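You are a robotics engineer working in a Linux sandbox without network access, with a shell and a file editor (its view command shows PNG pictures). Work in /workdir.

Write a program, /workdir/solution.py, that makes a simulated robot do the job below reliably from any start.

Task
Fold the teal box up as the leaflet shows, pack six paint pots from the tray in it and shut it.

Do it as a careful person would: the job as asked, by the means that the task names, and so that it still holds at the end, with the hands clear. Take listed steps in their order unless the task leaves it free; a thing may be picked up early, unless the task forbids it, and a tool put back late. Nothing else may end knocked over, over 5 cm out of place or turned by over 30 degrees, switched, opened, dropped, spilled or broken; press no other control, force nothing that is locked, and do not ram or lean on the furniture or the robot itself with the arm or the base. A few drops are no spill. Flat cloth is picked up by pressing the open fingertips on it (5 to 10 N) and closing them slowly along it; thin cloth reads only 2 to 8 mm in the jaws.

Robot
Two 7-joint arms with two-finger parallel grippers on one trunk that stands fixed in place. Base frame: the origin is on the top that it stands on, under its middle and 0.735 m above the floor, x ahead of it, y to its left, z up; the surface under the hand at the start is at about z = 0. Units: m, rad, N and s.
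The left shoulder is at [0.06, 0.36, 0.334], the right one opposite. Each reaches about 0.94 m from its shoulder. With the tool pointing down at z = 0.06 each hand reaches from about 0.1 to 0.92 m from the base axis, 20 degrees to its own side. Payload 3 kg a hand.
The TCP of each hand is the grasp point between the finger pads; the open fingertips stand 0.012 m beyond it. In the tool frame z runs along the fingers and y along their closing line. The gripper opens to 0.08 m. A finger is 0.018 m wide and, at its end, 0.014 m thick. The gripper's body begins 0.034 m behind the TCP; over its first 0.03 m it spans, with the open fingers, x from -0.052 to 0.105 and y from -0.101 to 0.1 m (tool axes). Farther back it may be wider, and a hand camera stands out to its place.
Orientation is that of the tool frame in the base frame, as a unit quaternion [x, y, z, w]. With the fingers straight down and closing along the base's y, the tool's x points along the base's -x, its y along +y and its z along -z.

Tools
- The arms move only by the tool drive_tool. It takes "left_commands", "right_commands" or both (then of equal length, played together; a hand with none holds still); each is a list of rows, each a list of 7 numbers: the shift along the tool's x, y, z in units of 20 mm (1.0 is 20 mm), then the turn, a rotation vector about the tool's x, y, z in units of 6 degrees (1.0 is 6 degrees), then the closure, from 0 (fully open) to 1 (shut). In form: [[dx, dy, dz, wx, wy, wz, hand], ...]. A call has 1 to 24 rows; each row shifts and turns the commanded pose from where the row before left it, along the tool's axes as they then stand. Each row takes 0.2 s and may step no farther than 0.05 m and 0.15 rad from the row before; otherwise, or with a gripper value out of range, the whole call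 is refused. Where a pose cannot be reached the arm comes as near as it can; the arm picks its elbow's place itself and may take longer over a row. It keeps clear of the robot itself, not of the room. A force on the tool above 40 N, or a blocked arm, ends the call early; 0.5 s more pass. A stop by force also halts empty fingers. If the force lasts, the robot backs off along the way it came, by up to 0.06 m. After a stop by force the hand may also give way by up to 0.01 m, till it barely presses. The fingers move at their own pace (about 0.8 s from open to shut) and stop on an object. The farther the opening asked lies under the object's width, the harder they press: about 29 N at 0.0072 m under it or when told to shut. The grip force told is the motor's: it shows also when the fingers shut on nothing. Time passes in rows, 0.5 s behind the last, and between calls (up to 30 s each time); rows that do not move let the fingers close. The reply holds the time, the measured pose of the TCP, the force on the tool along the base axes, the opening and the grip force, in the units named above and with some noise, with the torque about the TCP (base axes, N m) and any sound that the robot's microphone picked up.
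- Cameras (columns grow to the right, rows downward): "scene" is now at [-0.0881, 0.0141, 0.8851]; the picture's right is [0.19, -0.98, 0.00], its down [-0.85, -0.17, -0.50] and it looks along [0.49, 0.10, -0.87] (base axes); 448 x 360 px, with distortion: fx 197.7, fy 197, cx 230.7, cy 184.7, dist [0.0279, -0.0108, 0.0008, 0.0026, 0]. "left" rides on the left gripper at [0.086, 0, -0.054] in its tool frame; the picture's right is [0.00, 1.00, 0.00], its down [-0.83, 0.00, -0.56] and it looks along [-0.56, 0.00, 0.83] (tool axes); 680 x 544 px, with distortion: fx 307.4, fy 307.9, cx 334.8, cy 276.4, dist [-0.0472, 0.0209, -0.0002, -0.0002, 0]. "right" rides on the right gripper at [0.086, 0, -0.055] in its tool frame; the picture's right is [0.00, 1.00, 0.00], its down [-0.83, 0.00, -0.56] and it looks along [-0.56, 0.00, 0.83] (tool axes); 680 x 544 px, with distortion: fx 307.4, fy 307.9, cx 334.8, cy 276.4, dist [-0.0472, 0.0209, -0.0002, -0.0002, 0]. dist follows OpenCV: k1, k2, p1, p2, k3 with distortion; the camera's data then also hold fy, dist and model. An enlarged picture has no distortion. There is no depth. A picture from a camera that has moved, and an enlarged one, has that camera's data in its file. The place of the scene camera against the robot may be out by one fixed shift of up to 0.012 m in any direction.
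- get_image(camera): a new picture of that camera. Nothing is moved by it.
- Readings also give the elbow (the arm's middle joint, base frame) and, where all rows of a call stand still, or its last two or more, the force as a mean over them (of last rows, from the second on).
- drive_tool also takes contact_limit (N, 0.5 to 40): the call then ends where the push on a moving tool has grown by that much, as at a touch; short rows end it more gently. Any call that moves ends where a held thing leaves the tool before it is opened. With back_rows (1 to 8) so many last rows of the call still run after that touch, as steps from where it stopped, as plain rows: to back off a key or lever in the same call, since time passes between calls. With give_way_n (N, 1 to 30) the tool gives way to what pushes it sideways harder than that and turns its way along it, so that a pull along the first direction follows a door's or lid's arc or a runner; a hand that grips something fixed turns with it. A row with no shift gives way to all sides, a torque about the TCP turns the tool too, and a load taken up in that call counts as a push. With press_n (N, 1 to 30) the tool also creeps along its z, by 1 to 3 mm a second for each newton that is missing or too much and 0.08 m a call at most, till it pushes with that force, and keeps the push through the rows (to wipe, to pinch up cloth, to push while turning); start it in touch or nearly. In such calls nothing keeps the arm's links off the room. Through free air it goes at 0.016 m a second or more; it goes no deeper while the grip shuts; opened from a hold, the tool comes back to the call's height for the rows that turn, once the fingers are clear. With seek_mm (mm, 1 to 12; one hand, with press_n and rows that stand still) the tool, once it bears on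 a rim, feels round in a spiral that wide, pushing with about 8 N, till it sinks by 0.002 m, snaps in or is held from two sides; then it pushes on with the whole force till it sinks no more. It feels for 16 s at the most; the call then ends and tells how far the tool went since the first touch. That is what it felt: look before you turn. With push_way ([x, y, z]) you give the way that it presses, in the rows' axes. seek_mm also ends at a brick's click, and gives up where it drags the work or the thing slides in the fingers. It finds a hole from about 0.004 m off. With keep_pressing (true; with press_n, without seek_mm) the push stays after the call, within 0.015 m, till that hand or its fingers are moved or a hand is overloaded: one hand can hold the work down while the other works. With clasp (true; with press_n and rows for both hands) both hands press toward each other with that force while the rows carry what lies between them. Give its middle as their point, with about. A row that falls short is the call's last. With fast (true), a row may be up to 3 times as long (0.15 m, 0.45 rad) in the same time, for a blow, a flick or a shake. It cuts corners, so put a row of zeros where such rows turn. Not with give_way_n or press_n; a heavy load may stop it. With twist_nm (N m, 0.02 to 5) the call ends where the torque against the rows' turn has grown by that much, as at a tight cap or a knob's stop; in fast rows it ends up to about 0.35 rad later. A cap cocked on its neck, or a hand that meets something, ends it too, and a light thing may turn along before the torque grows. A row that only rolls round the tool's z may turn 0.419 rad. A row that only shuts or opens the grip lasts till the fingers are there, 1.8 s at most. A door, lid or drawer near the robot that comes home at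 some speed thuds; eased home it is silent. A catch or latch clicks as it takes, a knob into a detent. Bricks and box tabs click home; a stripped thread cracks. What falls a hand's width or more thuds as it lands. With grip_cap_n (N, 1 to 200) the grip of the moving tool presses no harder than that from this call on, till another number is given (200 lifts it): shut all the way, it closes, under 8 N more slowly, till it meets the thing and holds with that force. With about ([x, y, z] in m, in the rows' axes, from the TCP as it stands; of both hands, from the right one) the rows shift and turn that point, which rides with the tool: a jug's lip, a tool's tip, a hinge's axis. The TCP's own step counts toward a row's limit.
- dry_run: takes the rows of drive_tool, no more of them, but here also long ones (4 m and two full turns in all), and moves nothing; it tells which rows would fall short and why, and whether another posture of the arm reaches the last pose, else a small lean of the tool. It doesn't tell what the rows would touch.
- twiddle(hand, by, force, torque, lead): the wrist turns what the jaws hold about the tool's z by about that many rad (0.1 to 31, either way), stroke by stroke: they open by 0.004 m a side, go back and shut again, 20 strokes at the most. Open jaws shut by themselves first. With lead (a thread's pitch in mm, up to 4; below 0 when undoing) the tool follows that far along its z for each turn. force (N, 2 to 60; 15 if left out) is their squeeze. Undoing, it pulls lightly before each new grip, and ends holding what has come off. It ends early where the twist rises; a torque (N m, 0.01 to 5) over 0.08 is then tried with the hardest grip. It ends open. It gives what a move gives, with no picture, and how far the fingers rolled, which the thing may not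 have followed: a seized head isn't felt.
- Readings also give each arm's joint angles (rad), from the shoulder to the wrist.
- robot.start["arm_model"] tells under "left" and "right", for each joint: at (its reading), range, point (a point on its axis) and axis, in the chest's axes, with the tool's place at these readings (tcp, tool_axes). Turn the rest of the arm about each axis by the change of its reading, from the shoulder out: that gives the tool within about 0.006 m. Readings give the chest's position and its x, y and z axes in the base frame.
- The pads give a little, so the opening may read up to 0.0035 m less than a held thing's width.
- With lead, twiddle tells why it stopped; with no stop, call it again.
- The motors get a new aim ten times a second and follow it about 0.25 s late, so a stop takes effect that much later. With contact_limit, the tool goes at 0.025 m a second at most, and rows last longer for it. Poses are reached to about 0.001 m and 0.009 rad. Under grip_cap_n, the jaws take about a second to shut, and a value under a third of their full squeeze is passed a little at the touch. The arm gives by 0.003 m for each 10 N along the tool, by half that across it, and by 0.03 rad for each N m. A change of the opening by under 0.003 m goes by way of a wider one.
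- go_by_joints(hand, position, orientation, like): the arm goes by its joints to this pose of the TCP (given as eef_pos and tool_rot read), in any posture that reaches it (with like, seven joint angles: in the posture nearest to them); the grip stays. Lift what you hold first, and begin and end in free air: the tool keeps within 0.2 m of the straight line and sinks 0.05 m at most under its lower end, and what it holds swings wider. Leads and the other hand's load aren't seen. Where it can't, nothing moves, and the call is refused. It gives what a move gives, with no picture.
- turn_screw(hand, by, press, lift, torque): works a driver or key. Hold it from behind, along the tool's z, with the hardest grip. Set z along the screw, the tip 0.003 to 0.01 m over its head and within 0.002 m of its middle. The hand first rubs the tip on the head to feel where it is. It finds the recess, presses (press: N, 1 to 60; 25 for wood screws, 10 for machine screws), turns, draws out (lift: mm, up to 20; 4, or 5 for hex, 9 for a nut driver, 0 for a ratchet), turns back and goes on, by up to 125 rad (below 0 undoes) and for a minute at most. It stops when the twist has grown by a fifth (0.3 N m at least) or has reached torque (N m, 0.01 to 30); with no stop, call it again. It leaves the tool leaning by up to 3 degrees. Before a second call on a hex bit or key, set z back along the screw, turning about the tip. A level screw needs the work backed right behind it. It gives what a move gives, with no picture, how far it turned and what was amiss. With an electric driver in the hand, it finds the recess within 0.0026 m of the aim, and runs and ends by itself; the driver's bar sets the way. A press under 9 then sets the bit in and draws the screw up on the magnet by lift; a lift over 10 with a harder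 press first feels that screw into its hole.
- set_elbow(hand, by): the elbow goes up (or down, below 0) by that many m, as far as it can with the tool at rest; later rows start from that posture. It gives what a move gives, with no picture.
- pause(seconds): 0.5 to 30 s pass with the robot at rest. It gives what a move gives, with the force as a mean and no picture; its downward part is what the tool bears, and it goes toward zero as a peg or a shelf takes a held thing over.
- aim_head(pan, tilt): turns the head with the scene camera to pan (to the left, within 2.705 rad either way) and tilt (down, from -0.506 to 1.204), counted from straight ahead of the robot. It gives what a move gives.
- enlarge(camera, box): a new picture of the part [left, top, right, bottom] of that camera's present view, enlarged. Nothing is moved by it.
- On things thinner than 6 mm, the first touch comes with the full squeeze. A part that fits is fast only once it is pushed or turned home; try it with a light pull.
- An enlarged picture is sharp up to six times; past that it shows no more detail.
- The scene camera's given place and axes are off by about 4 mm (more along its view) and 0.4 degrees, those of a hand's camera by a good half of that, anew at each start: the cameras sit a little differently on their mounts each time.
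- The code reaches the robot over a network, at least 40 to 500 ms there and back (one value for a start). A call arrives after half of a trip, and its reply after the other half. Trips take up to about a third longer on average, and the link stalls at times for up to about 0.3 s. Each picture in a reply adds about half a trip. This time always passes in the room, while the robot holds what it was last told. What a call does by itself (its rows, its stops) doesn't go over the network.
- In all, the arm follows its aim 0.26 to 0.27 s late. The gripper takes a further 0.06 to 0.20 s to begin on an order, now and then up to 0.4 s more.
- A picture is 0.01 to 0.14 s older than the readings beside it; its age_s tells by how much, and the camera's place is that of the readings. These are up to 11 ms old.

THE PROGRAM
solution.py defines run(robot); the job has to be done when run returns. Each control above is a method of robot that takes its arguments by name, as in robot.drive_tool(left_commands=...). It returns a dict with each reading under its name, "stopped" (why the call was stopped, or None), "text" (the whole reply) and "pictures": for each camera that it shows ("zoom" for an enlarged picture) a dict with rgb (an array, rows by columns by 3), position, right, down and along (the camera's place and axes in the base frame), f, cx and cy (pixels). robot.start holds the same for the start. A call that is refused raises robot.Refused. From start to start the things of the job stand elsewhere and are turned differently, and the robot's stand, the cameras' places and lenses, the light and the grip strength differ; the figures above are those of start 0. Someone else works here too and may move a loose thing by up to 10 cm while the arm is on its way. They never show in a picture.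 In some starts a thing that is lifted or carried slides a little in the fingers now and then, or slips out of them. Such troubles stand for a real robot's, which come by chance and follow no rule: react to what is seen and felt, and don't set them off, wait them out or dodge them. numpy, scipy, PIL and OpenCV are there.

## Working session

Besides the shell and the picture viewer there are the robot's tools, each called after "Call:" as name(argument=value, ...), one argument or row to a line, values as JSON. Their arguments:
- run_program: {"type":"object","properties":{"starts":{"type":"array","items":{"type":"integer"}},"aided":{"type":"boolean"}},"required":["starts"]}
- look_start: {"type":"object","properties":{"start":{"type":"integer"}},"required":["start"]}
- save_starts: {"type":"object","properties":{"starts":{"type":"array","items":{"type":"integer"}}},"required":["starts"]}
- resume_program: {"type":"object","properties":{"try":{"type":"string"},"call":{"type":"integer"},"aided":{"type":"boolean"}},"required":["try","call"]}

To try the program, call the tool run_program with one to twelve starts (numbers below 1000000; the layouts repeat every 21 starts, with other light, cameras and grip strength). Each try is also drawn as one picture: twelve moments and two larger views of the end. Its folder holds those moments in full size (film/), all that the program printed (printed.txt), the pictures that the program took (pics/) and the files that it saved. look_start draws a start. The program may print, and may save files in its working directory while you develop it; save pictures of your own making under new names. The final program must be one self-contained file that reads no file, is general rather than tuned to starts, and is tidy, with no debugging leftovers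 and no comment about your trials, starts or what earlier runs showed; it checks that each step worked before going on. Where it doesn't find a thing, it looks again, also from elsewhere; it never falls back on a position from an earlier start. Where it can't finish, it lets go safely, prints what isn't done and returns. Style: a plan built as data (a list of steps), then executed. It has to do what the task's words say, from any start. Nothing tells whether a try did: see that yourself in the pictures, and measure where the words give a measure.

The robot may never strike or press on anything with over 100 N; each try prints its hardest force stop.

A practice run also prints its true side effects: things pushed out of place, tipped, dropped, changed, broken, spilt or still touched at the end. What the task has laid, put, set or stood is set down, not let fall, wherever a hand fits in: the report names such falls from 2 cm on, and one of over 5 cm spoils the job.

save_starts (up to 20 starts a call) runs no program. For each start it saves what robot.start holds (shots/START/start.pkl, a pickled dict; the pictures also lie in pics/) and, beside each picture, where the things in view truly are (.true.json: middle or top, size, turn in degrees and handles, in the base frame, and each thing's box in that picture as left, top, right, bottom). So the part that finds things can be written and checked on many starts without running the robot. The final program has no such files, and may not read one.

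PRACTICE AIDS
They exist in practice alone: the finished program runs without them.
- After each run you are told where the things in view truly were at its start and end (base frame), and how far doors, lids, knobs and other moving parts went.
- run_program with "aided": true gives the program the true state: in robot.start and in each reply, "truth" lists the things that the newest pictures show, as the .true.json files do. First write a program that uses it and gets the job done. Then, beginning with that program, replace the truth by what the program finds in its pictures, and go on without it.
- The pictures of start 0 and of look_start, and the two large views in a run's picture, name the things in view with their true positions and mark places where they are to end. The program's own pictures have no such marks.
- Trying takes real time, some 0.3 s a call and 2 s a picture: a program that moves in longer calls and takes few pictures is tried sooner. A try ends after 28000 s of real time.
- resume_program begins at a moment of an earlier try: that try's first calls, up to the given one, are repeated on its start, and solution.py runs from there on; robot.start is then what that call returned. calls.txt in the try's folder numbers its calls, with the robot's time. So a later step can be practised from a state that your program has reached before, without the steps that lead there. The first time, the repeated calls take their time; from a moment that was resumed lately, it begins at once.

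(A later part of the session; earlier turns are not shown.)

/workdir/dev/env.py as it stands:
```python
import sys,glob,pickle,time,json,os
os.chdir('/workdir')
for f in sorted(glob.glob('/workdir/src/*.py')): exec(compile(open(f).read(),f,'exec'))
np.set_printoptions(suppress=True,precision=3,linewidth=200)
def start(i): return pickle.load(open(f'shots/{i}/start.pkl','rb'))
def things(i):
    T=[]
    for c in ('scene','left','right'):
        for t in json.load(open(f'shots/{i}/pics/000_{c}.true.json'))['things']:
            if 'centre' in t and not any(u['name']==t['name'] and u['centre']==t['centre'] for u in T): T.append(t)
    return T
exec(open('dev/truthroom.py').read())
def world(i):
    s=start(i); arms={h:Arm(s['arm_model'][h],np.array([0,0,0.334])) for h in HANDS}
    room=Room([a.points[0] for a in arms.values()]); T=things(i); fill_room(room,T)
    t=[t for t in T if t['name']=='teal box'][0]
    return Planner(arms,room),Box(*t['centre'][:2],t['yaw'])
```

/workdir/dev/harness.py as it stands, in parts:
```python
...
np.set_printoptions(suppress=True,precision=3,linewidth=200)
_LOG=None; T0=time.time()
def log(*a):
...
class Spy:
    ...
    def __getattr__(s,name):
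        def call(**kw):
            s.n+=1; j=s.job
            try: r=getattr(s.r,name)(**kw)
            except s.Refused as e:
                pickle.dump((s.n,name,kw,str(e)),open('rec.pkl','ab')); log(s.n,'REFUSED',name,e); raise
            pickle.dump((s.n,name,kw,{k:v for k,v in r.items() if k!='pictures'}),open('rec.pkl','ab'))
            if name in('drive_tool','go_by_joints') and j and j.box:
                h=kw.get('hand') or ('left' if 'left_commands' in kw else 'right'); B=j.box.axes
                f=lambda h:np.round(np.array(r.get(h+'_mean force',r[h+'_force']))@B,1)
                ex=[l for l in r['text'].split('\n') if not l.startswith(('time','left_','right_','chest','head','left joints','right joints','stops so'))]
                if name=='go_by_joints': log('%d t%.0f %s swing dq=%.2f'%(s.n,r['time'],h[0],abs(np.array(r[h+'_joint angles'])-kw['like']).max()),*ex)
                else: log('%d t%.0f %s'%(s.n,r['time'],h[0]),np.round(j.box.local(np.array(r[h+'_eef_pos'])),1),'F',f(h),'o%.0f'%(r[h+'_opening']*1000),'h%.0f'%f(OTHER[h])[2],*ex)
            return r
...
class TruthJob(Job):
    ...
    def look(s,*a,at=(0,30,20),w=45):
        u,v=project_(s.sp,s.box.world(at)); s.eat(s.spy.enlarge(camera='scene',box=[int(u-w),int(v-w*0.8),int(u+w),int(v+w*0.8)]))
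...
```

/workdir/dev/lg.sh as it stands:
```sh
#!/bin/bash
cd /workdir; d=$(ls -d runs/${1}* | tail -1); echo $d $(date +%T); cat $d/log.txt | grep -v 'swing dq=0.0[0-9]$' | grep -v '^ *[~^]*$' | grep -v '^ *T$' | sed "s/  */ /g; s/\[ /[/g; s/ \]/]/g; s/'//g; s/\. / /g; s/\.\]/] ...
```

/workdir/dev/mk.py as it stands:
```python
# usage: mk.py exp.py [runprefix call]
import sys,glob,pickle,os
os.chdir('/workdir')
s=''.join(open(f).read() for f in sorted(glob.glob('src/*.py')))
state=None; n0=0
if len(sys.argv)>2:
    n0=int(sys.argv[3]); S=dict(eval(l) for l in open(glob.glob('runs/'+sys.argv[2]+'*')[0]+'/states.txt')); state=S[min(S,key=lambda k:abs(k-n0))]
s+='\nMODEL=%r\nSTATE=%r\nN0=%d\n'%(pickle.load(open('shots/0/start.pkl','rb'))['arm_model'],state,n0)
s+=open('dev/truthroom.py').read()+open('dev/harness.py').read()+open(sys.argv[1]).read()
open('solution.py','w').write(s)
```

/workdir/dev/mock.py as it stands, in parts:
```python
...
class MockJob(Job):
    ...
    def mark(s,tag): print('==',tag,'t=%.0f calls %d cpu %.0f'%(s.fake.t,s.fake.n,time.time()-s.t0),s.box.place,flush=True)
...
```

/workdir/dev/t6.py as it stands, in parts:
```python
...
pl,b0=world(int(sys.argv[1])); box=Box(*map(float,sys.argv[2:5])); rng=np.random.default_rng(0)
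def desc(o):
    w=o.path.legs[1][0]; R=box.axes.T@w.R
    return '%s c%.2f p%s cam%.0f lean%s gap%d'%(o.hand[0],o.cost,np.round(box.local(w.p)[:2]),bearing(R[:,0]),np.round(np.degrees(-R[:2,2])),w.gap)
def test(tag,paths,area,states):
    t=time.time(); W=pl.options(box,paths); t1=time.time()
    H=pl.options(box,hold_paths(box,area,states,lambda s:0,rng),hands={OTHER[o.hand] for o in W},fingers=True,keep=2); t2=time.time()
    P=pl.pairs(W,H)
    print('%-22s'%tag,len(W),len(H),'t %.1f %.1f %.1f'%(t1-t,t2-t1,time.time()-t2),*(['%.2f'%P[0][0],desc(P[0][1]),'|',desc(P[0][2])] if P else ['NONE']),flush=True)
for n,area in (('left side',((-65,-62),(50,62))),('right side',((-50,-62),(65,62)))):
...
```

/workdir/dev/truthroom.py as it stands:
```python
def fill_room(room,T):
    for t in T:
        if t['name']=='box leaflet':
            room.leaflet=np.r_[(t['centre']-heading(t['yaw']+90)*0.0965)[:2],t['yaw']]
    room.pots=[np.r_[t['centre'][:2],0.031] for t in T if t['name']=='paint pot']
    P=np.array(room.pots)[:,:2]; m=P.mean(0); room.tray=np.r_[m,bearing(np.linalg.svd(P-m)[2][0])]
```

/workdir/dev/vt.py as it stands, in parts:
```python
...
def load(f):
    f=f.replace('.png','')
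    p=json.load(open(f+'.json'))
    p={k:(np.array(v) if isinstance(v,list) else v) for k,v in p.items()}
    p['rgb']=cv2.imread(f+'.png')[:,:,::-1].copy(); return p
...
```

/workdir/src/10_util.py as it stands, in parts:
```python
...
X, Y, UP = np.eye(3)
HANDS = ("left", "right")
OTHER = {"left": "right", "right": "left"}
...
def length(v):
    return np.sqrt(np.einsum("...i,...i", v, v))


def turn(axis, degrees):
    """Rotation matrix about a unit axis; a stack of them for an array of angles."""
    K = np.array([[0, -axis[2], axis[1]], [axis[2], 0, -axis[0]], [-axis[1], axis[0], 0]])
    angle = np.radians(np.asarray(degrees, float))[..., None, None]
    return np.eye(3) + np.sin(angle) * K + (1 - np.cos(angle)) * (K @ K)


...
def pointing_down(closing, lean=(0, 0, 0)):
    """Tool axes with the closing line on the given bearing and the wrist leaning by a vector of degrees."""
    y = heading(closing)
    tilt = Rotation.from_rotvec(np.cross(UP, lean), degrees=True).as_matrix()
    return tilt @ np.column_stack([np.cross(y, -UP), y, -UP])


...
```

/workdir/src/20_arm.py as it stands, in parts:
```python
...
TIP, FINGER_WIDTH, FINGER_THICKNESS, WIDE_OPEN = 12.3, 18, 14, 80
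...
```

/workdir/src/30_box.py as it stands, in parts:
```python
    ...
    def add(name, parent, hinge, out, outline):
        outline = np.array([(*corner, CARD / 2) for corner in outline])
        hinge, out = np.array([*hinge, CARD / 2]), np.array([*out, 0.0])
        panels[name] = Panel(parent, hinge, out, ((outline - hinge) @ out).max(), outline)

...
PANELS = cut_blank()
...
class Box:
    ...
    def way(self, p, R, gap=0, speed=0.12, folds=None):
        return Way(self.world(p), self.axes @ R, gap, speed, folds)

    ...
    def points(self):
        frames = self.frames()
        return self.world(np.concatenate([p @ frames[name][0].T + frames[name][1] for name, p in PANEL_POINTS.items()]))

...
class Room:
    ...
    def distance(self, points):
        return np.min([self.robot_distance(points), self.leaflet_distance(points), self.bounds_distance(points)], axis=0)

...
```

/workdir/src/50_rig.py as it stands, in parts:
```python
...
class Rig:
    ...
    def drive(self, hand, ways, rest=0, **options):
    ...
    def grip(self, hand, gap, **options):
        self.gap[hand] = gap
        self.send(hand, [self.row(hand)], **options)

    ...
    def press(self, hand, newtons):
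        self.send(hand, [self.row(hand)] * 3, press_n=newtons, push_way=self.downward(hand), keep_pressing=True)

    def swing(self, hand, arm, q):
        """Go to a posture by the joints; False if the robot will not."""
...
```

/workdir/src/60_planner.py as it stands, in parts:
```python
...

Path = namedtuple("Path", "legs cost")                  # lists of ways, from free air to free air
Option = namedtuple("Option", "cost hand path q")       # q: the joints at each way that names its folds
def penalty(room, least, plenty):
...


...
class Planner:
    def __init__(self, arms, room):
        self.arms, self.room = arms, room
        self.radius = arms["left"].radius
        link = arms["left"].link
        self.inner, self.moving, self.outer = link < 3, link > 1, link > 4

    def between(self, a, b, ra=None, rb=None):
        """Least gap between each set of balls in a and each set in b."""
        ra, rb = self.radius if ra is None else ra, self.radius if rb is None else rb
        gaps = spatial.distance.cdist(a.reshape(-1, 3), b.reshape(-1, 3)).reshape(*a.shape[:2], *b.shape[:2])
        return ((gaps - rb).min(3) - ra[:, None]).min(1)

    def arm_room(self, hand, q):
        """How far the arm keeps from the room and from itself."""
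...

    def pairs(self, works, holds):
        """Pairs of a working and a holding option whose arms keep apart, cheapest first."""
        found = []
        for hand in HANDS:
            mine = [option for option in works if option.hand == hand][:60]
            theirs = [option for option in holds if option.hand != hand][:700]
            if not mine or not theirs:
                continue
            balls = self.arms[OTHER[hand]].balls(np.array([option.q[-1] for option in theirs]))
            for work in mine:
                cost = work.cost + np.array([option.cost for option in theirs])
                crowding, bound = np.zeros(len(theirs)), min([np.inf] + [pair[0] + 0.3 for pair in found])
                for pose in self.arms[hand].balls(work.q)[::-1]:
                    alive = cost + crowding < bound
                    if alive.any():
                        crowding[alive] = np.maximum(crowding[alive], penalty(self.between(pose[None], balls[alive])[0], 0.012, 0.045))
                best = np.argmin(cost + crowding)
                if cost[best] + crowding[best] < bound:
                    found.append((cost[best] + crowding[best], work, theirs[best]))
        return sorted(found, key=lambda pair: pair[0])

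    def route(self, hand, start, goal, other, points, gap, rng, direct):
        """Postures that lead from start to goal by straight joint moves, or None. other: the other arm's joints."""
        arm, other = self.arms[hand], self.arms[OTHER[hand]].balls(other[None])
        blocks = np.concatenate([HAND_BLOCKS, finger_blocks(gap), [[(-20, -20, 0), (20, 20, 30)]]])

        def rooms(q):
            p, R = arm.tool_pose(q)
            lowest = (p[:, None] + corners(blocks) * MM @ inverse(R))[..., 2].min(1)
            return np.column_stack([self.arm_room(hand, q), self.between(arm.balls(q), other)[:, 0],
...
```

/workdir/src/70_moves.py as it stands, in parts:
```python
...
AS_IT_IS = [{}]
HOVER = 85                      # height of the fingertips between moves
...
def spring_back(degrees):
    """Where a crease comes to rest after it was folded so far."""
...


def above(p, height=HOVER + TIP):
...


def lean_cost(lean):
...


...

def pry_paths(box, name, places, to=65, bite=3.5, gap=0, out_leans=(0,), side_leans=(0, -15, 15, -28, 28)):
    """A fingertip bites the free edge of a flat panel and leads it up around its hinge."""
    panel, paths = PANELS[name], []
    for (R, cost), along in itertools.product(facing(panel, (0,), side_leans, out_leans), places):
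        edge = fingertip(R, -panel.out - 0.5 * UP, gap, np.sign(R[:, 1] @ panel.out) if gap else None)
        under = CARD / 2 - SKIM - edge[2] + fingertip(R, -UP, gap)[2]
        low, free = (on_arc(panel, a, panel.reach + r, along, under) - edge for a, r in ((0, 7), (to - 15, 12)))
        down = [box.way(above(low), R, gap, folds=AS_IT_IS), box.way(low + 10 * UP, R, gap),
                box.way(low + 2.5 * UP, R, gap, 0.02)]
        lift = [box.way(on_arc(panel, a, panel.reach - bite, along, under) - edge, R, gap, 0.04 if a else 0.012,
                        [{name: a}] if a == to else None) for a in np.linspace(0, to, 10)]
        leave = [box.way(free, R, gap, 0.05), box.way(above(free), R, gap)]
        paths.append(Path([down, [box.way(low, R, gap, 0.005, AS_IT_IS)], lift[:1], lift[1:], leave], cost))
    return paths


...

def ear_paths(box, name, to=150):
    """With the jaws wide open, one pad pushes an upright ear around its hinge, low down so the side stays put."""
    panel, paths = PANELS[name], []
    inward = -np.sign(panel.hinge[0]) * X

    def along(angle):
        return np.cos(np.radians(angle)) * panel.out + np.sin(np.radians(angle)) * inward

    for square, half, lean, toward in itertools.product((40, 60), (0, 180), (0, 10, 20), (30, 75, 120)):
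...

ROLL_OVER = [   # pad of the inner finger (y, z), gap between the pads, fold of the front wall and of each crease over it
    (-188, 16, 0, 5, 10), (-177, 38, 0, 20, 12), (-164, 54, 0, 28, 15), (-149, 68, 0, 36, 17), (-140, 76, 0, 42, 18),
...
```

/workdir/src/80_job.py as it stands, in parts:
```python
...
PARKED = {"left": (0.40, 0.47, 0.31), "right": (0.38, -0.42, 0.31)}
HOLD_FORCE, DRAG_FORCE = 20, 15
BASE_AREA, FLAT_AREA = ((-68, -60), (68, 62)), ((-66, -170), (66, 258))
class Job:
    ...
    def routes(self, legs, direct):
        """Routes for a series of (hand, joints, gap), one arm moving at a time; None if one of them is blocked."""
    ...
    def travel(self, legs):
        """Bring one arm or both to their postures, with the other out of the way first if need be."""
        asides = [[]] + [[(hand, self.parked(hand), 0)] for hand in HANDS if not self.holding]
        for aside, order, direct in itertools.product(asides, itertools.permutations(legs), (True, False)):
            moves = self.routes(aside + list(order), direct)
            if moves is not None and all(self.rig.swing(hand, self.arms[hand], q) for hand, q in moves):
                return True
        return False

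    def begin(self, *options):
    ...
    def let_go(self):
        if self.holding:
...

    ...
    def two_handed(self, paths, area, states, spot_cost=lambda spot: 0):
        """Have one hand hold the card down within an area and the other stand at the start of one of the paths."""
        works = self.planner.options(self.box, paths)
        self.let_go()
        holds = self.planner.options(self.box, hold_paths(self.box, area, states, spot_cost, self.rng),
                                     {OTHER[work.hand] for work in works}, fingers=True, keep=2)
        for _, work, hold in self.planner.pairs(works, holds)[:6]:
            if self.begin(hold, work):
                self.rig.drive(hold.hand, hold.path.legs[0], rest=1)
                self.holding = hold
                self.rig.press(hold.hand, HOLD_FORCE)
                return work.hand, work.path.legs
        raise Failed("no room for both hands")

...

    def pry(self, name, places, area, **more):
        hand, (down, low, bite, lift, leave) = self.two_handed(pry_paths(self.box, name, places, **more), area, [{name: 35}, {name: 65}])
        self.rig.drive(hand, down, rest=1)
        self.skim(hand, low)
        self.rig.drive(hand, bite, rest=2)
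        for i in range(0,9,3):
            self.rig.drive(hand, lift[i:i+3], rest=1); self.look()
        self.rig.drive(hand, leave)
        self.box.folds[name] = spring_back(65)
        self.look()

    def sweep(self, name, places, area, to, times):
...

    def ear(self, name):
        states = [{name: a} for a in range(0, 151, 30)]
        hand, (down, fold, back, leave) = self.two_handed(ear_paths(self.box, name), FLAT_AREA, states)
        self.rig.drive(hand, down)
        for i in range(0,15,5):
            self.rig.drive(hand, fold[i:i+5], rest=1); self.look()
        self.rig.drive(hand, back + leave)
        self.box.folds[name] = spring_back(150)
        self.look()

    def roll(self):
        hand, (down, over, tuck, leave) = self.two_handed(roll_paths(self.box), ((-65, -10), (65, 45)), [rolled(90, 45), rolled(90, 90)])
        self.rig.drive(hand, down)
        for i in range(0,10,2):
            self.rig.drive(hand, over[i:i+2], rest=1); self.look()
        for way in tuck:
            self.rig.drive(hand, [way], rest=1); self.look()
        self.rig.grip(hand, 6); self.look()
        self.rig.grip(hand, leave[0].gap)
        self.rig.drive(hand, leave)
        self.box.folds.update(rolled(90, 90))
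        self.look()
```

```bash
cd /workdir && python3 - <<'E'
import re
p='src/60_planner.py'; s=open(p).read()
s=s.replace('''        self.inner, self.moving, self.outer = link < 3, link > 1, link > 4

    def between(self, a, b, ra=None, rb=None):
        """Least gap between each set of balls in a and each set in b."""
        ra, rb = self.radius if ra is None else ra, self.radius if rb is None else rb
        gaps = spatial.distance.cdist(a.reshape(-1, 3), b.reshape(-1, 3)).reshape(*a.shape[:2], *b.shape[:2])
        return ((gaps - rb).min(3) - ra[:, None]).min(1)
''','''        self.inner, self.moving, self.outer = link < 3, link > 1, link > 4
        wrist = length(arms["left"].centre - arms["left"].points[4]) < 0.05
        self.apart = np.add.outer(self.radius, self.radius) + WRIST_BERTH * (np.outer(wrist, link > 3) | np.outer(link > 3, wrist))

    def between(self, a, b):
        """Least gap between each set of balls in a and each set in b."""
        gaps = spatial.distance.cdist(a.reshape(-1, 3), b.reshape(-1, 3)).reshape(*a.shape[:2], *b.shape[:2])
        return (gaps - self.apart[:, None]).min((1, 3))
''')
s=s.replace('''Path = namedtuple(''','''WRIST_BERTH = 0.062                                      # the robot keeps each wrist so far from the other arm

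Path = namedtuple(''',1)
a=s.index('    def pairs('); b=s.index('    def route(')
s=s[:a]+'''    def pair(self, works, holds, least):
        """The cheapest working and holding option whose arms keep so far apart, or None."""
        bound, found = np.inf, None
        for hand in HANDS:
            theirs = [option for option in holds if option.hand != hand][:900]
            if not theirs:
                continue
            balls = self.arms[OTHER[hand]].balls(np.array([option.q[-1] for option in theirs]))
            for work in [option for option in works if option.hand == hand][:120]:
                cost, crowding = work.cost + np.array([option.cost for option in theirs]), np.zeros(len(theirs))
                for pose in self.arms[hand].balls(work.q)[::-1]:
                    alive = cost + crowding < bound
                    if alive.any():
                        crowding[alive] = np.maximum(crowding[alive], penalty(self.between(pose[None], balls[alive])[0], least, 0.045))
                best = np.argmin(cost + crowding)
                if cost[best] + crowding[best] < bound:
                    bound, found = cost[best] + crowding[best], (work, theirs[best])
        return found

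'''+s[b:]
open(p,'w').write(s)
p='src/80_job.py'; s=open(p).read()
s=s.replace('''        for _, work, hold in self.planner.pairs(works, holds)[:6]:
            if self.begin(hold, work):
                self.rig.drive(hold.hand, hold.path.legs[0], rest=1)
                self.holding = hold
                self.rig.press(hold.hand, HOLD_FORCE)
                return work.hand, work.path.legs
''','''        for least in (0.012, 0.016, 0.022, 0.03):
            pair = self.planner.pair(works, holds, least)
            if pair is None:
                break
            work, hold = pair
            if self.begin(hold, work):
                self.rig.drive(hold.hand, hold.path.legs[0], rest=1)
                self.holding = hold
                self.rig.press(hold.hand, HOLD_FORCE)
                return work.hand, work.path.legs
            works, holds = ([option for option in options if option.path is not tried.path]
                            for options, tried in zip((works, holds), pair))
''')
s=s.replace('''        for aside, order, direct in itertools.product(asides, itertools.permutations(legs), (True, False)):
            moves = self.routes(aside + list(order), direct)
            if moves is not None and all(self.rig.swing(hand, self.arms[hand], q) for hand, q in moves):
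                return True
        return False''','''        refusals = 0
        for aside, order in itertools.product([[]] + asides, itertools.permutations(legs)):
            moves = self.routes(aside + list(order), direct=not refusals) if refusals < 3 else None
            if moves is not None:
                if all(self.rig.swing(hand, self.arms[hand], q) for hand, q in moves):
                    return True
                refusals += 1
        return False''')
s=s.replace('HOLD_FORCE, DRAG_FORCE = 20, 15','HOLD_FORCE, DRAG_FORCE = 25, 15')
s=s.replace('''def pry(self, name, places, area, **more):
        hand, (down, low, bite, lift, leave) = self.two_handed(pry_paths(self.box, name, places, **more), area, [{name: 35}, {name: 65}])''','''def pry(self, name, places, area, **more):
        hand, (down, low, bite, lift, leave) = self.two_handed(pry_paths(self.box, name, places, **more), area, [{name: 35}, {name: 65}])''')
open(p,'w').write(s)
p='src/70_moves.py'; s=open(p).read(); s=s.replace('bite=3.5','bite=8'); open(p,'w').write(s)
p='dev/t6.py'; s=open(p).read(); s=s.replace('P=pl.pairs(W,H)','P=pl.pair(W,H,0.012)').replace("'%.2f'%P[0][0],desc(P[0][1]),'|',desc(P[0][2])","desc(P[0]),'|',desc(P[1])"); open(p,'w').write(s)
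E
python3 dev/t6.py 11 0.30 0.19 -15
cat > dev/x.py <<'E'
def main(j):
    j.pry('left side',(-25,0,25),((-55,-35),(30,35))); j.let_go(); j.mark('pried')
    j.pry('right side',(-25,0,25),((-30,-35),(55,35))); j.let_go(); j.mark('pried')
E
python3 dev/mock.py dev/x.py 11 024 28 && python3 dev/mk.py dev/x.py 024 28
```

```text
pry left side          103 4179 t 0.0 1.6 0.2 r c0.10 p[-156.  -55.] cam-90 lean[-0. -0.] gap0 | l c0.24 p[74. 81.] cam159 lean[-4. -8.] gap80
sweep left side        169 1858 t 0.1 1.0 0.2 r c0.10 p[-143.  -55.] cam-90 lean[-0. -0.] gap0 | l c0.28 p[43. 45.] cam44 lean[ 5. 10.] gap0
pry right side         394 2831 t 0.1 1.3 0.7 l c0.82 p[155.  55.] cam90 lean[-0. -0.] gap0 | r c0.15 p[-69. -53.] cam-96 lean[ 11. -10.] gap80
sweep right side       880 957 t 0.2 1.0 0.4 l c0.40 p[138.  55.] cam180 lean[15. -0.] gap0 | r c0.07 p[-48. -94.] cam154 lean[7. 4.] gap80
left front ear         49 2167 t 0.0 1.6 0.2 r c0.65 p[-71. -79.] cam152 lean[ 10. -17.] gap80 | l c0.12 p[ 56. 243.] cam176 lean[11.  2.] gap0
right front ear        30 2119 t 0.0 1.6 0.1 r c0.78 p[ 71. -79.] cam28 lean[-10. -17.] gap80 | l c0.10 p[ 77. 245.] cam-109 lean[-2. -0.] gap0
left back ear          37 1796 t 0.0 1.4 0.1 l c1.51 p[-60.  87.] cam50 lean[5. 9.] gap80 | r c0.00 p[  47. -175.] cam-100 lean[1. 2.] gap0
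right back ear         26 1481 t 0.0 1.4 0.0 l c0.98 p[71. 79.] cam-28 lean[-10.  17.] gap80 | r c0.02 p[  37. -160.] cam-91 lean[-3.  2.] gap0
pry front              212 1728 t 0.0 1.1 0.4 r c0.00 p[  18. -203.] cam0 lean[-0. -0.] gap0 | l c0.13 p[ 56. 222.] cam-57 lean[ 7. 11.] gap0
roll                   78 167 t 0.1 0.8 0.0 r c0.77 p[ -45. -188.] cam0 lean[-0. -0.] gap0 | l c0.96 p[111.  24.] cam83 lean[-9.  7.] gap80
 l c0.52 p[ 61. -24.] cam60 lean[ 3. 25.] gap80  r c0.41 p[-156.  -22.] cam-90 lean[  0. -15.] gap0 
== pried t=33 calls 18 cpu 2 [  0.3     0.189 -15.   ]
 r c0.12 p[-28. -20.] cam-126 lean[ -6. -12.] gap0  l c1.37 p[155.  25.] cam-90 lean[-0. 27.] gap0 
== pried t=60 calls 32 cpu 6 [  0.3     0.189 -15.   ]
```

Call:
resume_program(
  try="024_start11",
  call=28,
  aided=true,
)

```text
start 11: the program ran to its end; ended at 134 s after 41 calls; force stops 0; side effects: none; picture: runs/027_start11/film.png
truly, at the start (base frame, m): teal box middle [0.196, 0.149, 0.002], turned -61.0 degrees; paint pot middle [0.165, -0.119, 0.018], turned -57.0 degrees; teal box inside top [0.197, 0.15, 0.003], turned -61.0 degrees; paint pot middle [0.257, -0.151, 0.018], turned -55.0 degrees; paint pot middle [0.101, -0.149, 0.018], turned -85.0 degrees; paint pot middle [0.13, -0.21, 0.018], turned -71.0 degrees; paint pot middle [0.193, -0.181, 0.018], turned -83.0 degrees; paint pot middle [0.228, -0.09, 0.018], turned -69.0 degrees; folded blue t-shirt middle [0.326, -0.467, 0.031], turned -89.0 degrees; folded green t-shirt middle [0.328, -0.463, 0.01], turned -91.0 degrees; box leaflet middle [0.641, 0.166, 0.133], turned -101.0 degrees; teal box right lid wing middle [0.421, 0.161, 0.002], turned to 0.0 degrees (shut 90.0, open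 0.0); teal box right back ear middle [0.338, 0.103, 0.002], turned to 0.0 degrees (shut 90.0, open 0.0)
truly, at the end (base frame, m): teal box middle [0.299, 0.192, 0.002], turned -14.0 degrees; paint pot middle [0.165, -0.119, 0.018], turned -57.0 degrees; teal box inside top [0.3, 0.194, 0.003], turned -14.0 degrees; paint pot middle [0.257, -0.151, 0.018], turned -55.0 degrees; paint pot middle [0.101, -0.149, 0.018], turned -85.0 degrees; paint pot middle [0.13, -0.21, 0.018], turned -71.0 degrees; paint pot middle [0.193, -0.181, 0.018], turned -83.0 degrees; paint pot middle [0.228, -0.09, 0.018], turned -69.0 degrees; teal box right side middle [0.403, 0.165, 0.013], turned to 26.4 degrees (shut 90.0, open 0.0); teal box left side middle [0.196, 0.218, 0.014], turned to 28.0 degrees (shut 90.0, open 0.0); teal box right back ear middle [0.428, 0.264, 0.013], turned to 0.3 degrees (shut 90.0, open 0.0); teal box front wall middle [0.274, 0.093, 0.002], turned to 0.1 degrees (shut 90.0, open 0.0); teal box left front ear middle [0.171, 0.119, 0.014], turned to 0.0 degrees (shut 90.0, open 0.0); teal box wall top middle [0.267, 0.065, 0.002], turned to -0.0 degrees (shut 90.0, open 0.0); teal box back wall middle [0.325, 0.291, 0.002], turned to 0.0 degrees (shut 90.0, open 0.0); teal box right front ear middle [0.377, 0.066, 0.013], turned to 1.0 degrees (shut 90.0, open 0.0)
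truly, parts that move: teal box right lid wing turns from 90 (shut) to 0 (open) degrees: 0 at the start, 0 to 0.1 on the way, 0.1 at the end; teal box right back ear turns from 90 (shut) to 0 (open) degrees: 0 at the start, 0 to 0.4 on the way, 0.3 at the end; teal box lid flap turns from 90 (shut) to 0 (open) degrees: 0 at the start, 0 to 0 on the way, 0 at the end; teal box lid turns from 90 (shut) to 0 (open) degrees: 0 at the start, 0 to 0 on the way, -0 at the end; teal box left lid wing turns from 90 (shut) to 0 (open) degrees: 0.2 at the start, 0.2 to 0.2 on the way, 0.2 at the end; teal box back wall turns from 90 (shut) to 0 (open) degrees: -0 at the start, -0 to 0.1 on the way, 0 at the end; teal box right side turns from 90 (shut) to 0 (open) degrees: 0.1 at the start, 0.1 to 57.7 on the way, 26.4 at the end; teal box right front ear turns from 90 (shut) to 0 (open) degrees: 1.1 at the start, 1 to 1.1 on the way, 1 at the end
```

```bash
cd /workdir && dev/lg.sh
```

```text
runs/027_start11 17:39:01
 opt l c0.52 p[61 -24] cam60 lean[3 25] gap80
 opt r c0.41 p[-156 -22] cam-90 lean[0 -15] gap0
34 t81 r [-155.5 -22.4 97.3] F [-0 -0.1 -0.3] o0 h0
35 t84 l [60.3 -24.5 28.1] F [-0.2 -0.6 0.5] o80 h-0
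36 t85 l [60.7 -24.5 22.8] F [-0.1 0.7 15.7] o80 h0
37 t87 r [-155.4 -21.7 16.9] F [-0.2 -0.1 0] o0 h24
38 t89 r [-155.7 -21.7 14.9] F [-0.8 -0.1 0.6] o0 h25
39 t90 r [-155.8 -21.8 14.9] F [-0.7 0.1 -0.9] o0 h24
40 t91 r [-155.5 -21.8 14.2] F [0.7 -0.3 0.2] o0 h25
41 t93 r [-147.6 -23 14.3] F [-11.8 -1.4 0.2] o0 h25
42 t95 r [-144.3 -23.1 28.7] F [-11.8 -4.3 -0.4] o0 h24
 T @[0.301 0.189 -15] LS=17
44 t96 r [-136.1 -23.3 44.5] F [-11.7 -4 3.2] o0 h25
 T @[0.301 0.189 -15] LS=38
46 t98 r [-121.8 -22 55.9] F [-8.9 -3.8 8.4] o0 h25
 T @[0.301 0.189 -15] LS=61
48 t100 r [-139.2 -23.3 96.7] F [-0.1 0.4 0.3] o0 h26
 T @[0.301 0.189 -15] LS=28
50 t102 l [56.2 -24.8 99.8] F [-1 0.7 0.9] o80 h-0
== pried call 50 real 68 cpu 3
 opt r c0.12 p[-28 -20] cam-126 lean[-6 -12] gap0
 opt l c1.41 p[155 25] cam-90 lean[-0 27] gap0
54 t114 l [155.3 24.4 97] F [0.1 -0 -0.1] o0 h0
55 t117 r [-28 -19.1 20.1] F [0.3 1.3 0.1] o0 h-0
56 t118 r [-27.5 -18.2 16.8] F [-0.4 -6.5 16.1] o0 h0
57 t120 l [155.8 25.3 17.4] F [-0.9 0.2 1.3] o0 h25
58 t122 l [155.3 23.9 15.3] F [0.7 0.3 -0.6] o0 h25
59 t123 l [155.1 24.5 14.9] F [-0.3 -0.9 3.5] o0 h26
60 t125 l [144.8 27.3 16.4] F [12.5 2.4 0.2] o0 h23
61 t127 l [141 28.1 30.5] F [9.9 3.5 -0.8] o0 h26
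 T @[0.299 0.192 -14] RS=18
63 t129 l [136.5 23.2 45.5] F [10.8 4.7 2.9] o0 h25
 T @[0.299 0.192 -14] RS=37
65 t130 l [123.6 23.2 57.1] F [10.4 0.1 9.5] o0 h25
 T @[0.299 0.192 -14] RS=58
67 t132 l [142.1 20.7 96.7] F [0.7 -0 -0.6] o0 h24
 T @[0.299 0.192 -14] RS=26
69 t134 r [-26 -20.6 89] F [0.2 0 0] o0 h0
== pried call 69 real 140 cpu 7
```

```bash
cd /workdir && cat > dev/x.py <<'E'
def main(j):
    j.sweep('left side',(-55,-25,0,25,55),((-20,-62),(65,62)),142,3); j.let_go(); j.mark('swept')
    j.sweep('right side',(-55,-25,0,25,55),((-60,-62),(20,62)),142,3); j.let_go(); j.mark('swept')
    j.ear('left front ear'); j.let_go(); j.mark('ear')
    j.ear('right front ear'); j.let_go(); j.mark('ear')
E
python3 dev/mock.py dev/x.py 11 027 69 && python3 dev/mk.py dev/x.py 027 69
```

```text
 l c0.57 p[17. 70.] cam75 lean[18. 11.] gap80  r c0.11 p[-143.  -55.] cam-90 lean[-0. -0.] gap0 
== swept t=39 calls 15 cpu 3 [  0.299   0.192 -14.   ]
 r c0.16 p[-88. -53.] cam-96 lean[ 11. -10.] gap80  l c0.38 p[139.  55.] cam180 lean[15. -0.] gap0 
== swept t=72 calls 28 cpu 5 [  0.299   0.192 -14.   ]
 l c0.14 p[ 57. 241.] cam176 lean[11.  2.] gap0  r c0.66 p[-71. -79.] cam152 lean[ 10. -17.] gap80 
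== ear t=95 calls 39 cpu 7 [  0.299   0.192 -14.   ]
 l c0.12 p[ 78. 243.] cam-109 lean[-2. -0.] gap0  r c0.63 p[ 71. -79.] cam28 lean[-10. -17.] gap80 
== ear t=122 calls 50 cpu 9 [  0.299   0.192 -14.   ]
```

Call:
resume_program(
  try="027_start11",
  call=69,
  aided=true,
)

```text
start 11: the program ran to its end; ended at 269 s after 64 calls; force stops 0; side effects: none; picture: runs/028_start11/film.png
truly, at the start (base frame, m): teal box middle [0.196, 0.149, 0.002], turned -61.0 degrees; paint pot middle [0.165, -0.119, 0.018], turned -57.0 degrees; teal box inside top [0.197, 0.15, 0.003], turned -61.0 degrees; paint pot middle [0.257, -0.151, 0.018], turned -55.0 degrees; paint pot middle [0.101, -0.149, 0.018], turned -85.0 degrees; paint pot middle [0.13, -0.21, 0.018], turned -71.0 degrees; paint pot middle [0.193, -0.181, 0.018], turned -83.0 degrees; paint pot middle [0.228, -0.09, 0.018], turned -69.0 degrees; folded blue t-shirt middle [0.326, -0.467, 0.031], turned -89.0 degrees; folded green t-shirt middle [0.328, -0.463, 0.01], turned -91.0 degrees; box leaflet middle [0.641, 0.166, 0.133], turned -101.0 degrees; teal box right lid wing middle [0.421, 0.161, 0.002], turned to 0.0 degrees (shut 90.0, open 0.0); teal box right back ear middle [0.338, 0.103, 0.002], turned to 0.0 degrees (shut 90.0, open 0.0)
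truly, at the end (base frame, m): teal box middle [0.302, 0.19, 0.002], turned -13.0 degrees; paint pot middle [0.165, -0.119, 0.018], turned -57.0 degrees; teal box inside top [0.302, 0.192, 0.003], turned -13.0 degrees; paint pot middle [0.257, -0.151, 0.018], turned -55.0 degrees; paint pot middle [0.101, -0.149, 0.018], turned -85.0 degrees; paint pot middle [0.13, -0.21, 0.018], turned -71.0 degrees; paint pot middle [0.193, -0.181, 0.018], turned -83.0 degrees; paint pot middle [0.228, -0.09, 0.018], turned -69.0 degrees; teal box right front ear middle [0.349, 0.097, 0.036], turned to 75.2 degrees (shut 90.0, open 0.0); teal box right lid wing middle [0.443, 0.366, 0.002], turned to 0.3 degrees (shut 90.0, open 0.0); teal box lid flap middle [0.366, 0.475, 0.002], turned to 0.3 degrees (shut 90.0, open 0.0); teal box lid middle [0.346, 0.385, 0.002], turned to 0.0 degrees (shut 90.0, open 0.0); teal box front wall middle [0.279, 0.091, 0.002], turned to 0.1 degrees (shut 90.0, open 0.0); teal box left front ear middle [0.216, 0.127, 0.037], turned to 75.0 degrees (shut 90.0, open 0.0); teal box right side middle [0.393, 0.17, 0.025], turned to 68.4 degrees (shut 90.0, open 0.0); teal box wall top middle [0.273, 0.062, 0.002], turned to -0.0 degrees (shut 90.0, open 0.0)
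truly, parts that move: teal box right lid wing turns from 90 (shut) to 0 (open) degrees: 0 at the start, 0 to 0.3 on the way, 0.3 at the end; teal box right back ear turns from 90 (shut) to 0 (open) degrees: 0 at the start, -6.3 to 0.4 on the way, -0.7 at the end; teal box lid flap turns from 90 (shut) to 0 (open) degrees: 0 at the start, 0 to 0.3 on the way, 0.3 at the end; teal box lid turns from 90 (shut) to 0 (open) degrees: 0 at the start, -0.2 to 0.1 on the way, 0 at the end; teal box left lid wing turns from 90 (shut) to 0 (open) degrees: 0.2 at the start, 0.1 to 0.2 on the way, 0.1 at the end; teal box back wall turns from 90 (shut) to 0 (open) degrees: -0 at the start, -0 to 0.3 on the way, 0 at the end; teal box right side turns from 90 (shut) to 0 (open) degrees: 0.1 at the start, 0.1 to 137.7 on the way, 68.4 at the end; teal box right front ear turns from 90 (shut) to 0 (open) degrees: 1.1 at the start, -6.4 to 145.3 on the way, 75.2 at the end
```

```bash
cd /workdir && dev/lg.sh
```

```text
runs/028_start11 17:50:40
 opt l c0.57 p[17 70] cam75 lean[18 11] gap80
 opt r c0.11 p[-143 -55] cam-90 lean[-0 -0] gap0
75 t147 l [17.3 69.6 114.1] F [-0.1 -0.1 0.1] o80 h-0
76 t149 l [16.2 70.2 33.2] F [0.7 0.2 -0.2] o80 h-0
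77 t151 l [16.4 70.2 26] F [-3.9 1.8 12.7] o78 h-0
78 t156 r [-67.5 -54.9 42.5] F [-2.5 -2.3 4.7] o0 h25
 T @[0.301 0.191 -14] LS=135 RS=26
80 t161 r [-69.9 -54.6 41.3] F [-2.2 0 4.9] o0 h25
 T @[0.301 0.19 -14] LFE=-2 LBE=-2
82 t166 r [-70 -53.7 41.8] F [-2.2 -0.8 4] o0 h24
 T @[0.302 0.19 -14] LFE=0 LBE=0
84 t169 r [-135.4 -54 97.4] F [0.8 -0.5 -0.1] o0 h24
 T @[0.302 0.19 -14] LS=77
86 t171 l [16.2 71.1 103.7] F [-0.5 -0.9 0.5] o80 h1
== swept call 86 real 195 cpu 3
 opt r c0.17 p[-88 -53] cam-96 lean[11 -10] gap80
 opt l c0.38 p[139 55] cam180 lean[15 -0] gap0
91 t183 r [-88.4 -53.4 111.8] F [0 0.1 0.1] o80 h-0
92 t184 l [153.6 55 96.7] F [-0.1 -0 0.1] o0 h-0
93 t187 r [-88 -53.2 30.4] F [0.1 0.8 0.3] o80 h0
94 t188 r [-88.2 -52.7 23.9] F [-0.5 -3 12.2] o79 h0
95 t193 l [64.1 55.3 40.4] F [5.4 2.1 3] o0 h24
96 t194 l [63.9 55.3 40.2] F [5.5 2.2 2.7] o0 h25
 T @[0.301 0.192 -13] RBE=-6 RS=138 RFE=-6
98 t199 l [66.8 52 40.2] F [2.7 -0.8 5.5] o0 h25
 T @[0.301 0.192 -13] RBE=-5 RFE=-5
100 t204 l [66.6 52.3 39.7] F [4.4 -2.1 4.8] o0 h25
 T @[0.301 0.192 -13]
102 t207 l [128.6 52 96.4] F [0.1 0.2 -0.1] o0 h24
 T @[0.301 0.192 -13] RBE=0 RS=79 RFE=0
104 t209 r [-86.5 -54.9 96.9] F [-0 -0.3 -0.6] o80 h1
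== swept call 104 real 274 cpu 6
 opt l c0.12 p[75 258] cam-16 lean[-2 -1] gap0
 opt r c0.58 p[-71 -79] cam152 lean[10 -17] gap80
108 t223 l [75.1 257.3 20.4] F [0.5 -0.5 0.5] o0 h-0
109 t224 l [75.4 257.2 15] F [-3 0.3 18] o0 h-0
110 t226 r [-88 -79.9 27.8] F [0.2 0.1 -0.1] o80 h23
111 t228 r [-36.5 -76.4 28.5] F [-0.9 -1 -1.2] o80 h25
 T @[0.302 0.191 -13] LFE=44 LS=79
113 t231 r [-15 -43.2 28.2] F [0.8 -0.6 0] o80 h25
 T @[0.302 0.191 -13] LFE=98
115 t233 r [-29.3 -6.1 28.1] F [-0.1 0.2 -0.7] o80 h24
 T @[0.302 0.191 -13] LS=64 LFE=145
117 t236 r [-25.5 -64.3 113.5] F [0.5 -0.3 0.1] o80 h25
 T @[0.302 0.191 -13] LFE=75
119 t237 l [73.6 258.2 92.3] F [-0.4 0.6 -0.4] o0 h-0
== ear call 119 real 339 cpu 8
 opt l c0.15 p[54 250] cam-129 lean[1 -2] gap0
 opt r c0.56 p[71 -79] cam28 lean[-10 -17] gap80
122 t254 l [54.9 250.7 19.6] F [0.4 0.4 0.1] o0 h-0
123 t256 l [54.7 250.4 14.9] F [-4.4 1.4 18.6] o0 h0
124 t258 r [88.4 -79.3 28] F [-0.4 -0.2 -0.7] o80 h25
125 t260 r [36.5 -76 28.1] F [1.1 -0.9 0.3] o80 h26
 T @[0.302 0.19 -13] RFE=44 RS=81
127 t262 r [13.8 -42.3 28.5] F [0.4 0.1 0.1] o80 h26
 T @[0.302 0.19 -13] RFE=98
129 t264 r [27.8 -4.7 28.4] F [-0.4 -0.9 -0.7] o80 h26
 T @[0.302 0.19 -13] RS=69 RFE=145
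131 t267 r [23.3 -64 112.1] F [-1.2 0 0.2] o80 h27
 T @[0.302 0.19 -13] RFE=75
133 t269 l [53.7 250.9 90.6] F [0.3 0.2 -0.3] o0 h-1
== ear call 133 real 398 cpu 10
```

```bash
cd /workdir && cat > dev/x.py <<'E'
def main(j):
    j.ear('left back ear'); j.let_go(); j.mark('ear')
    j.ear('right back ear'); j.let_go(); j.mark('ear')
    j.pry('inner wall',(-18,0,18),((-40,-40),(40,120))); j.let_go(); j.mark('pried')
    j.roll(); j.let_go(); j.mark('rolled')
E
python3 dev/mock.py dev/x.py 11 028 133 && python3 dev/mk.py dev/x.py 028 133
```

```text
Traceback (most recent call last):
  File "/workdir/dev/mock.py", line 50, in <module>
    main(j)
    ~~~~^^^
  File "<string>", line 2, in main
  File "/workdir/src/80_job.py", line 148, in ear
    hand, (down, fold, back, leave) = self.two_handed(ear_paths(self.box, name), FLAT_AREA, states)
                                      ~~~~~~~~~~~~~~~^^^^^^^^^^^^^^^^^^^^^^^^^^^^^^^^^^^^^^^^^^^^^^
  File "/workdir/src/80_job.py", line 95, in two_handed
    raise Failed("no room for both hands")
Failed: no room for both hands
```

Call:
resume_program(
  try="028_start11",
  call=133,
  aided=true,
)

```text
start 11: the program ran to its end; ended at 292 s after 9 calls; force stops 1, the hardest at 42 N; side effects: paint box left side is still touched; paint box right side is still touched; picture: runs/029_start11/film.png
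truly, at the start (base frame, m): teal box middle [0.196, 0.149, 0.002], turned -61.0 degrees; paint pot middle [0.165, -0.119, 0.018], turned -57.0 degrees; teal box inside top [0.197, 0.15, 0.003], turned -61.0 degrees; paint pot middle [0.257, -0.151, 0.018], turned -55.0 degrees; paint pot middle [0.101, -0.149, 0.018], turned -85.0 degrees; paint pot middle [0.13, -0.21, 0.018], turned -71.0 degrees; paint pot middle [0.193, -0.181, 0.018], turned -83.0 degrees; paint pot middle [0.228, -0.09, 0.018], turned -69.0 degrees; folded blue t-shirt middle [0.326, -0.467, 0.031], turned -89.0 degrees; folded green t-shirt middle [0.328, -0.463, 0.01], turned -91.0 degrees; box leaflet middle [0.641, 0.166, 0.133], turned -101.0 degrees; teal box right lid wing middle [0.421, 0.161, 0.002], turned to 0.0 degrees (shut 90.0, open 0.0); teal box right back ear middle [0.338, 0.103, 0.002], turned to 0.0 degrees (shut 90.0, open 0.0)
truly, at the end (base frame, m): teal box middle [0.306, 0.194, 0.002], turned -8.0 degrees; paint pot middle [0.165, -0.119, 0.018], turned -57.0 degrees; teal box inside top [0.306, 0.195, 0.003], turned -8.0 degrees; paint pot middle [0.257, -0.151, 0.018], turned -55.0 degrees; paint pot middle [0.101, -0.149, 0.018], turned -85.0 degrees; paint pot middle [0.13, -0.21, 0.018], turned -71.0 degrees; paint pot middle [0.193, -0.181, 0.018], turned -83.0 degrees; paint pot middle [0.228, -0.09, 0.018], turned -69.0 degrees; teal box back wall middle [0.321, 0.295, 0.002], turned to 0.1 degrees (shut 90.0, open 0.0); teal box left front ear middle [0.24, 0.122, 0.026], turned to 75.0 degrees (shut 90.0, open 0.0); teal box left side middle [0.224, 0.206, 0.027], turned to 92.0 degrees (shut 90.0, open 0.0); teal box right back ear middle [0.419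, 0.28, 0.022], turned to -0.7 degrees (shut 90.0, open 0.0); teal box right side middle [0.404, 0.179, 0.022], turned to 53.2 degrees (shut 90.0, open 0.0); teal box left back ear middle [0.238, 0.307, 0.027], turned to -1.3 degrees (shut 90.0, open 0.0); teal box front wall middle [0.291, 0.093, 0.002], turned to -0.0 degrees (shut 90.0, open 0.0); teal box wall top middle [0.287, 0.064, 0.002], turned to 1.0 degrees (shut 90.0, open 0.0)
truly, parts that move: teal box right lid wing turns from 90 (shut) to 0 (open) degrees: 0 at the start, 0 to 0.3 on the way, 0.3 at the end; teal box right back ear turns from 90 (shut) to 0 (open) degrees: 0 at the start, -6.3 to 0.3 on the way, -0.7 at the end; teal box right side turns from 90 (shut) to 0 (open) degrees: 26.4 at the start, 26.3 to 137.7 on the way, 53.2 at the end; teal box left side turns from 90 (shut) to 0 (open) degrees: 28 at the start, 28 to 135.6 on the way, 92 at the end; teal box front wall turns from 90 (shut) to 0 (open) degrees: 0.1 at the start, 0 to 0.1 on the way, -0 at the end; teal box left front ear turns from 90 (shut) to 0 (open) degrees: 0 at the start, -2.4 to 144.6 on the way, 75 at the end; teal box wall top turns from 90 (shut) to 0 (open) degrees: -0 at the start, -0 to 1 on the way, 1 at the end; teal box back wall turns from 90 (shut) to 0 (open) degrees: 0 at the start, 0 to 0.3 on the way, 0.1 at the end
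```

```bash
cd /workdir && dev/lg.sh
```

```text
runs/029_start11 17:57:06
 opt l c0.57 p[17 70] cam75 lean[18 11] gap80
 opt r c0.11 p[-143 -55] cam-90 lean[-0 -0] gap0
74 t283 l [17.7 70.2 114.8] F [-0 -0.1 -0.1] o80 h-0
75 t284 r [-156.9 -54.8 96.8] F [0.2 0.1 0.1] o0 h-0
76 t286 l [17.7 68.9 32.8] F [1.4 0 3.5] o80 h-1
77 t288 l [18.2 69.1 27] F [0 1.2 12.3] o79 h-0
78 t292 r [-86.8 -59.7 49.4] F [0.4 -1.6 0.4] o0 h6 stopped in row 20 (right hand): the force on the tool passed its limit at 42 N (the readings are from after the stop); the commanded pose is now the measured one
l(**{hand + "_commands": rows[i:i + 24]}, **options),
 may_stop="contact_limit" in options)
 File "solution.py", line 407, in take
 raise Failed(reply["stopped"])
<run_path>.Failed: stopped in row 20 (right hand): the force on the tool passed its limit at 42 N (the readings are from after the stop); the commanded pose is now the measured one
```

```bash
cd /workdir && python3 - <<'E'
p='src/70_moves.py'; s=open(p).read()
a=s.index('def ear_paths('); b=s.index('ROLL_OVER')
open('dev/old_ear.txt','w').write(s[a:b])
s=s[:a]+'''def ear_paths(box, name, to=143):
    """The jaws pinch an upright ear from above and turn it around its hinge."""
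    panel, paths = PANELS[name], []
    start, rest = box.folds.get(name, 0), spring_back(to)
    for half, lean in itertools.product((0, 180), (0, -12, 12)):
        def at(angle, gap, height=28, **more):
            R = turn(UP, angle * np.sign(panel.hinge[0] * panel.hinge[1]))
            tool = R @ pointing_down(half, lean * panel.out)
            return box.way(above(panel.hinge + 46 * R @ panel.out, height) - TIP * tool[:, 2], tool, gap, **more)

        down = [at(start, 56, HOVER, folds=AS_IT_IS), at(start, 56, folds=AS_IT_IS)]
        fold = [at(a, 0, folds=[{name: a}]if i % 4 == 3 else None) for i, a in enumerate(np.linspace(start, to, 25)[1:])]
        back = [at(a, 0) for a in np.linspace(to, rest, 11)[1:]]
        paths.append(Path([down, fold, back, [at(rest, 24, HOVER)]], lean_cost(lean * X)))
    return paths


'''+s[b:]
open(p,'w').write(s)
p='src/80_job.py'; s=open(p).read()
a=s.index('    def ear('); b=s.index('    def roll(')
s=s[:a]+'''    def ear(self, name):
        states = [{name: a} for a in range(0, 151, 30)]
        hand, (down, fold, back, leave) = self.two_handed(ear_paths(self.box, name), FLAT_AREA, states)
        self.rig.drive(hand, down)
        self.rig.grip(hand, 0)
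        for i in range(0,24,8):
            self.rig.drive(hand, fold[i:i+8], rest=2); self.look()
        self.rig.drive(hand, back)
        self.rig.grip(hand, leave[0].gap)
        self.rig.drive(hand, leave)
        self.box.folds[name] = spring_back(143)
        self.look()

'''+s[b:]
open(p,'w').write(s)
p='dev/harness.py'; s=open(p).read()
s=s.replace("'F',f(h),","'F',f(h),'M',np.round(np.array(r.get(h+'_mean moment',r[h+'_moment']))@B,2) if MOM else '',").replace("_LOG=None; T0","MOM=False; _LOG=None; T0").replace("'o%.0f'","'o%.1f'")
open(p,'w').write(s)
E
cat > dev/x.py <<'E'
MOM=True
def main(j):
    j.ear('left back ear'); j.let_go(); j.mark('ear')
    j.ear('right back ear'); j.let_go(); j.mark('ear')
    globals()['MOM']=False
    j.pry('inner wall',(-18,0,18),((-40,-40),(40,120))); j.let_go(); j.mark('pried')
    j.roll(); j.let_go(); j.mark('rolled')
E
python3 dev/mock.py dev/x.py 11 028 133 && python3 dev/mk.py dev/x.py 028 133; python3 - <<'E'
import pickle
f=open('/workdir/runs/028_start11/rec.pkl','rb')
for i in range(9): r=pickle.load(f)
print(r[1],[k for k in r[3]])
E
```

```text
 r c0.08 p[  51. -147.] cam-85 lean[ 3. -9.] gap0  l c2.03 p[-79. 119.] cam-96 lean[-0. -0.] gap0 
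drive_tool ['stopped', 'text', 'time', 'left_eef_pos', 'left_tool_rot', 'left_force', 'left_mean force', 'left_still pressing with', 'left_moment', 'left_opening', 'left_grip_force', 'left_joint angles', 'left_elbow', 'right_eef_pos', 'right_tool_rot', 'right_force', 'right_mean force', 'right_moment', 'right_opening', 'right_grip_force', 'right_joint angles', 'right_elbow', "right joints allow a turn about the tool's z of", 'chest position', 'chest axes', 'head pan, tilt', 'truth']Traceback (most recent call last):
  File "/workdir/dev/mock.py", line 50, in <module>
    main(j)
    ~~~~^^^
  File "<string>", line 3, in main
  File "/workdir/src/80_job.py", line 155, in ear
    self.rig.drive(hand, leave)
    ~~~~~~~~~~~~~~^^^^^^^^^^^^^
  File "/workdir/src/50_rig.py", line 56, in drive
    self.send(hand, rows + [self.row(hand)] * rest, **options)
    ~~~~~~~~~^^^^^^^^^^^^^^^^^^^^^^^^^^^^^^^^^^^^^^^^^^^^^^^^^
  File "/workdir/src/50_rig.py", line 39, in send
    self.take(self.robot.drive_tool(**{hand + "_commands": rows[i:i + 24]}, **options),
              ~~~~~~~~~~~~~~~~~~~~~^^^^^^^^^^^^^^^^^^^^^^^^^^^^^^^^^^^^^^^^^^^^^^^^^^^
  File "/workdir/dev/mock.py", line 20, in drive_tool
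    s.q[h]=s.arms[h].follow(s.q[h][None],p[None],R[None])[0]; assert s.arms[h].slack(s.q[h])>-0.02,(h,s.q[h])
                                                                     ^^^^^^^^^^^^^^^^^^^^^^^^^^^^^
AssertionError: ('left', array([ 0.287, -0.31 ,  0.131,  3.224,  0.176,  0.229,  0.244]))
```

```bash
cd /workdir && sed -i 's/\[at(rest, 24, HOVER)\]\]/[at(rest, 24, HOVER, folds=[{name: rest}])]]/' src/70_moves.py && python3 dev/mock.py dev/x.py 11 028 133 2>&1 | tail -12 && python3 dev/mk.py dev/x.py 028 133
```

```text
Traceback (most recent call last):
  File "/workdir/dev/mock.py", line 50, in <module>
    main(j)
    ~~~~^^^
  File "<string>", line 3, in main
  File "/workdir/src/80_job.py", line 148, in ear
    hand, (down, fold, back, leave) = self.two_handed(ear_paths(self.box, name), FLAT_AREA, states)
                                      ~~~~~~~~~~~~~~~^^^^^^^^^^^^^^^^^^^^^^^^^^^^^^^^^^^^^^^^^^^^^^
  File "/workdir/src/80_job.py", line 95, in two_handed
    raise Failed("no room for both hands")
Failed: no room for both hands
```

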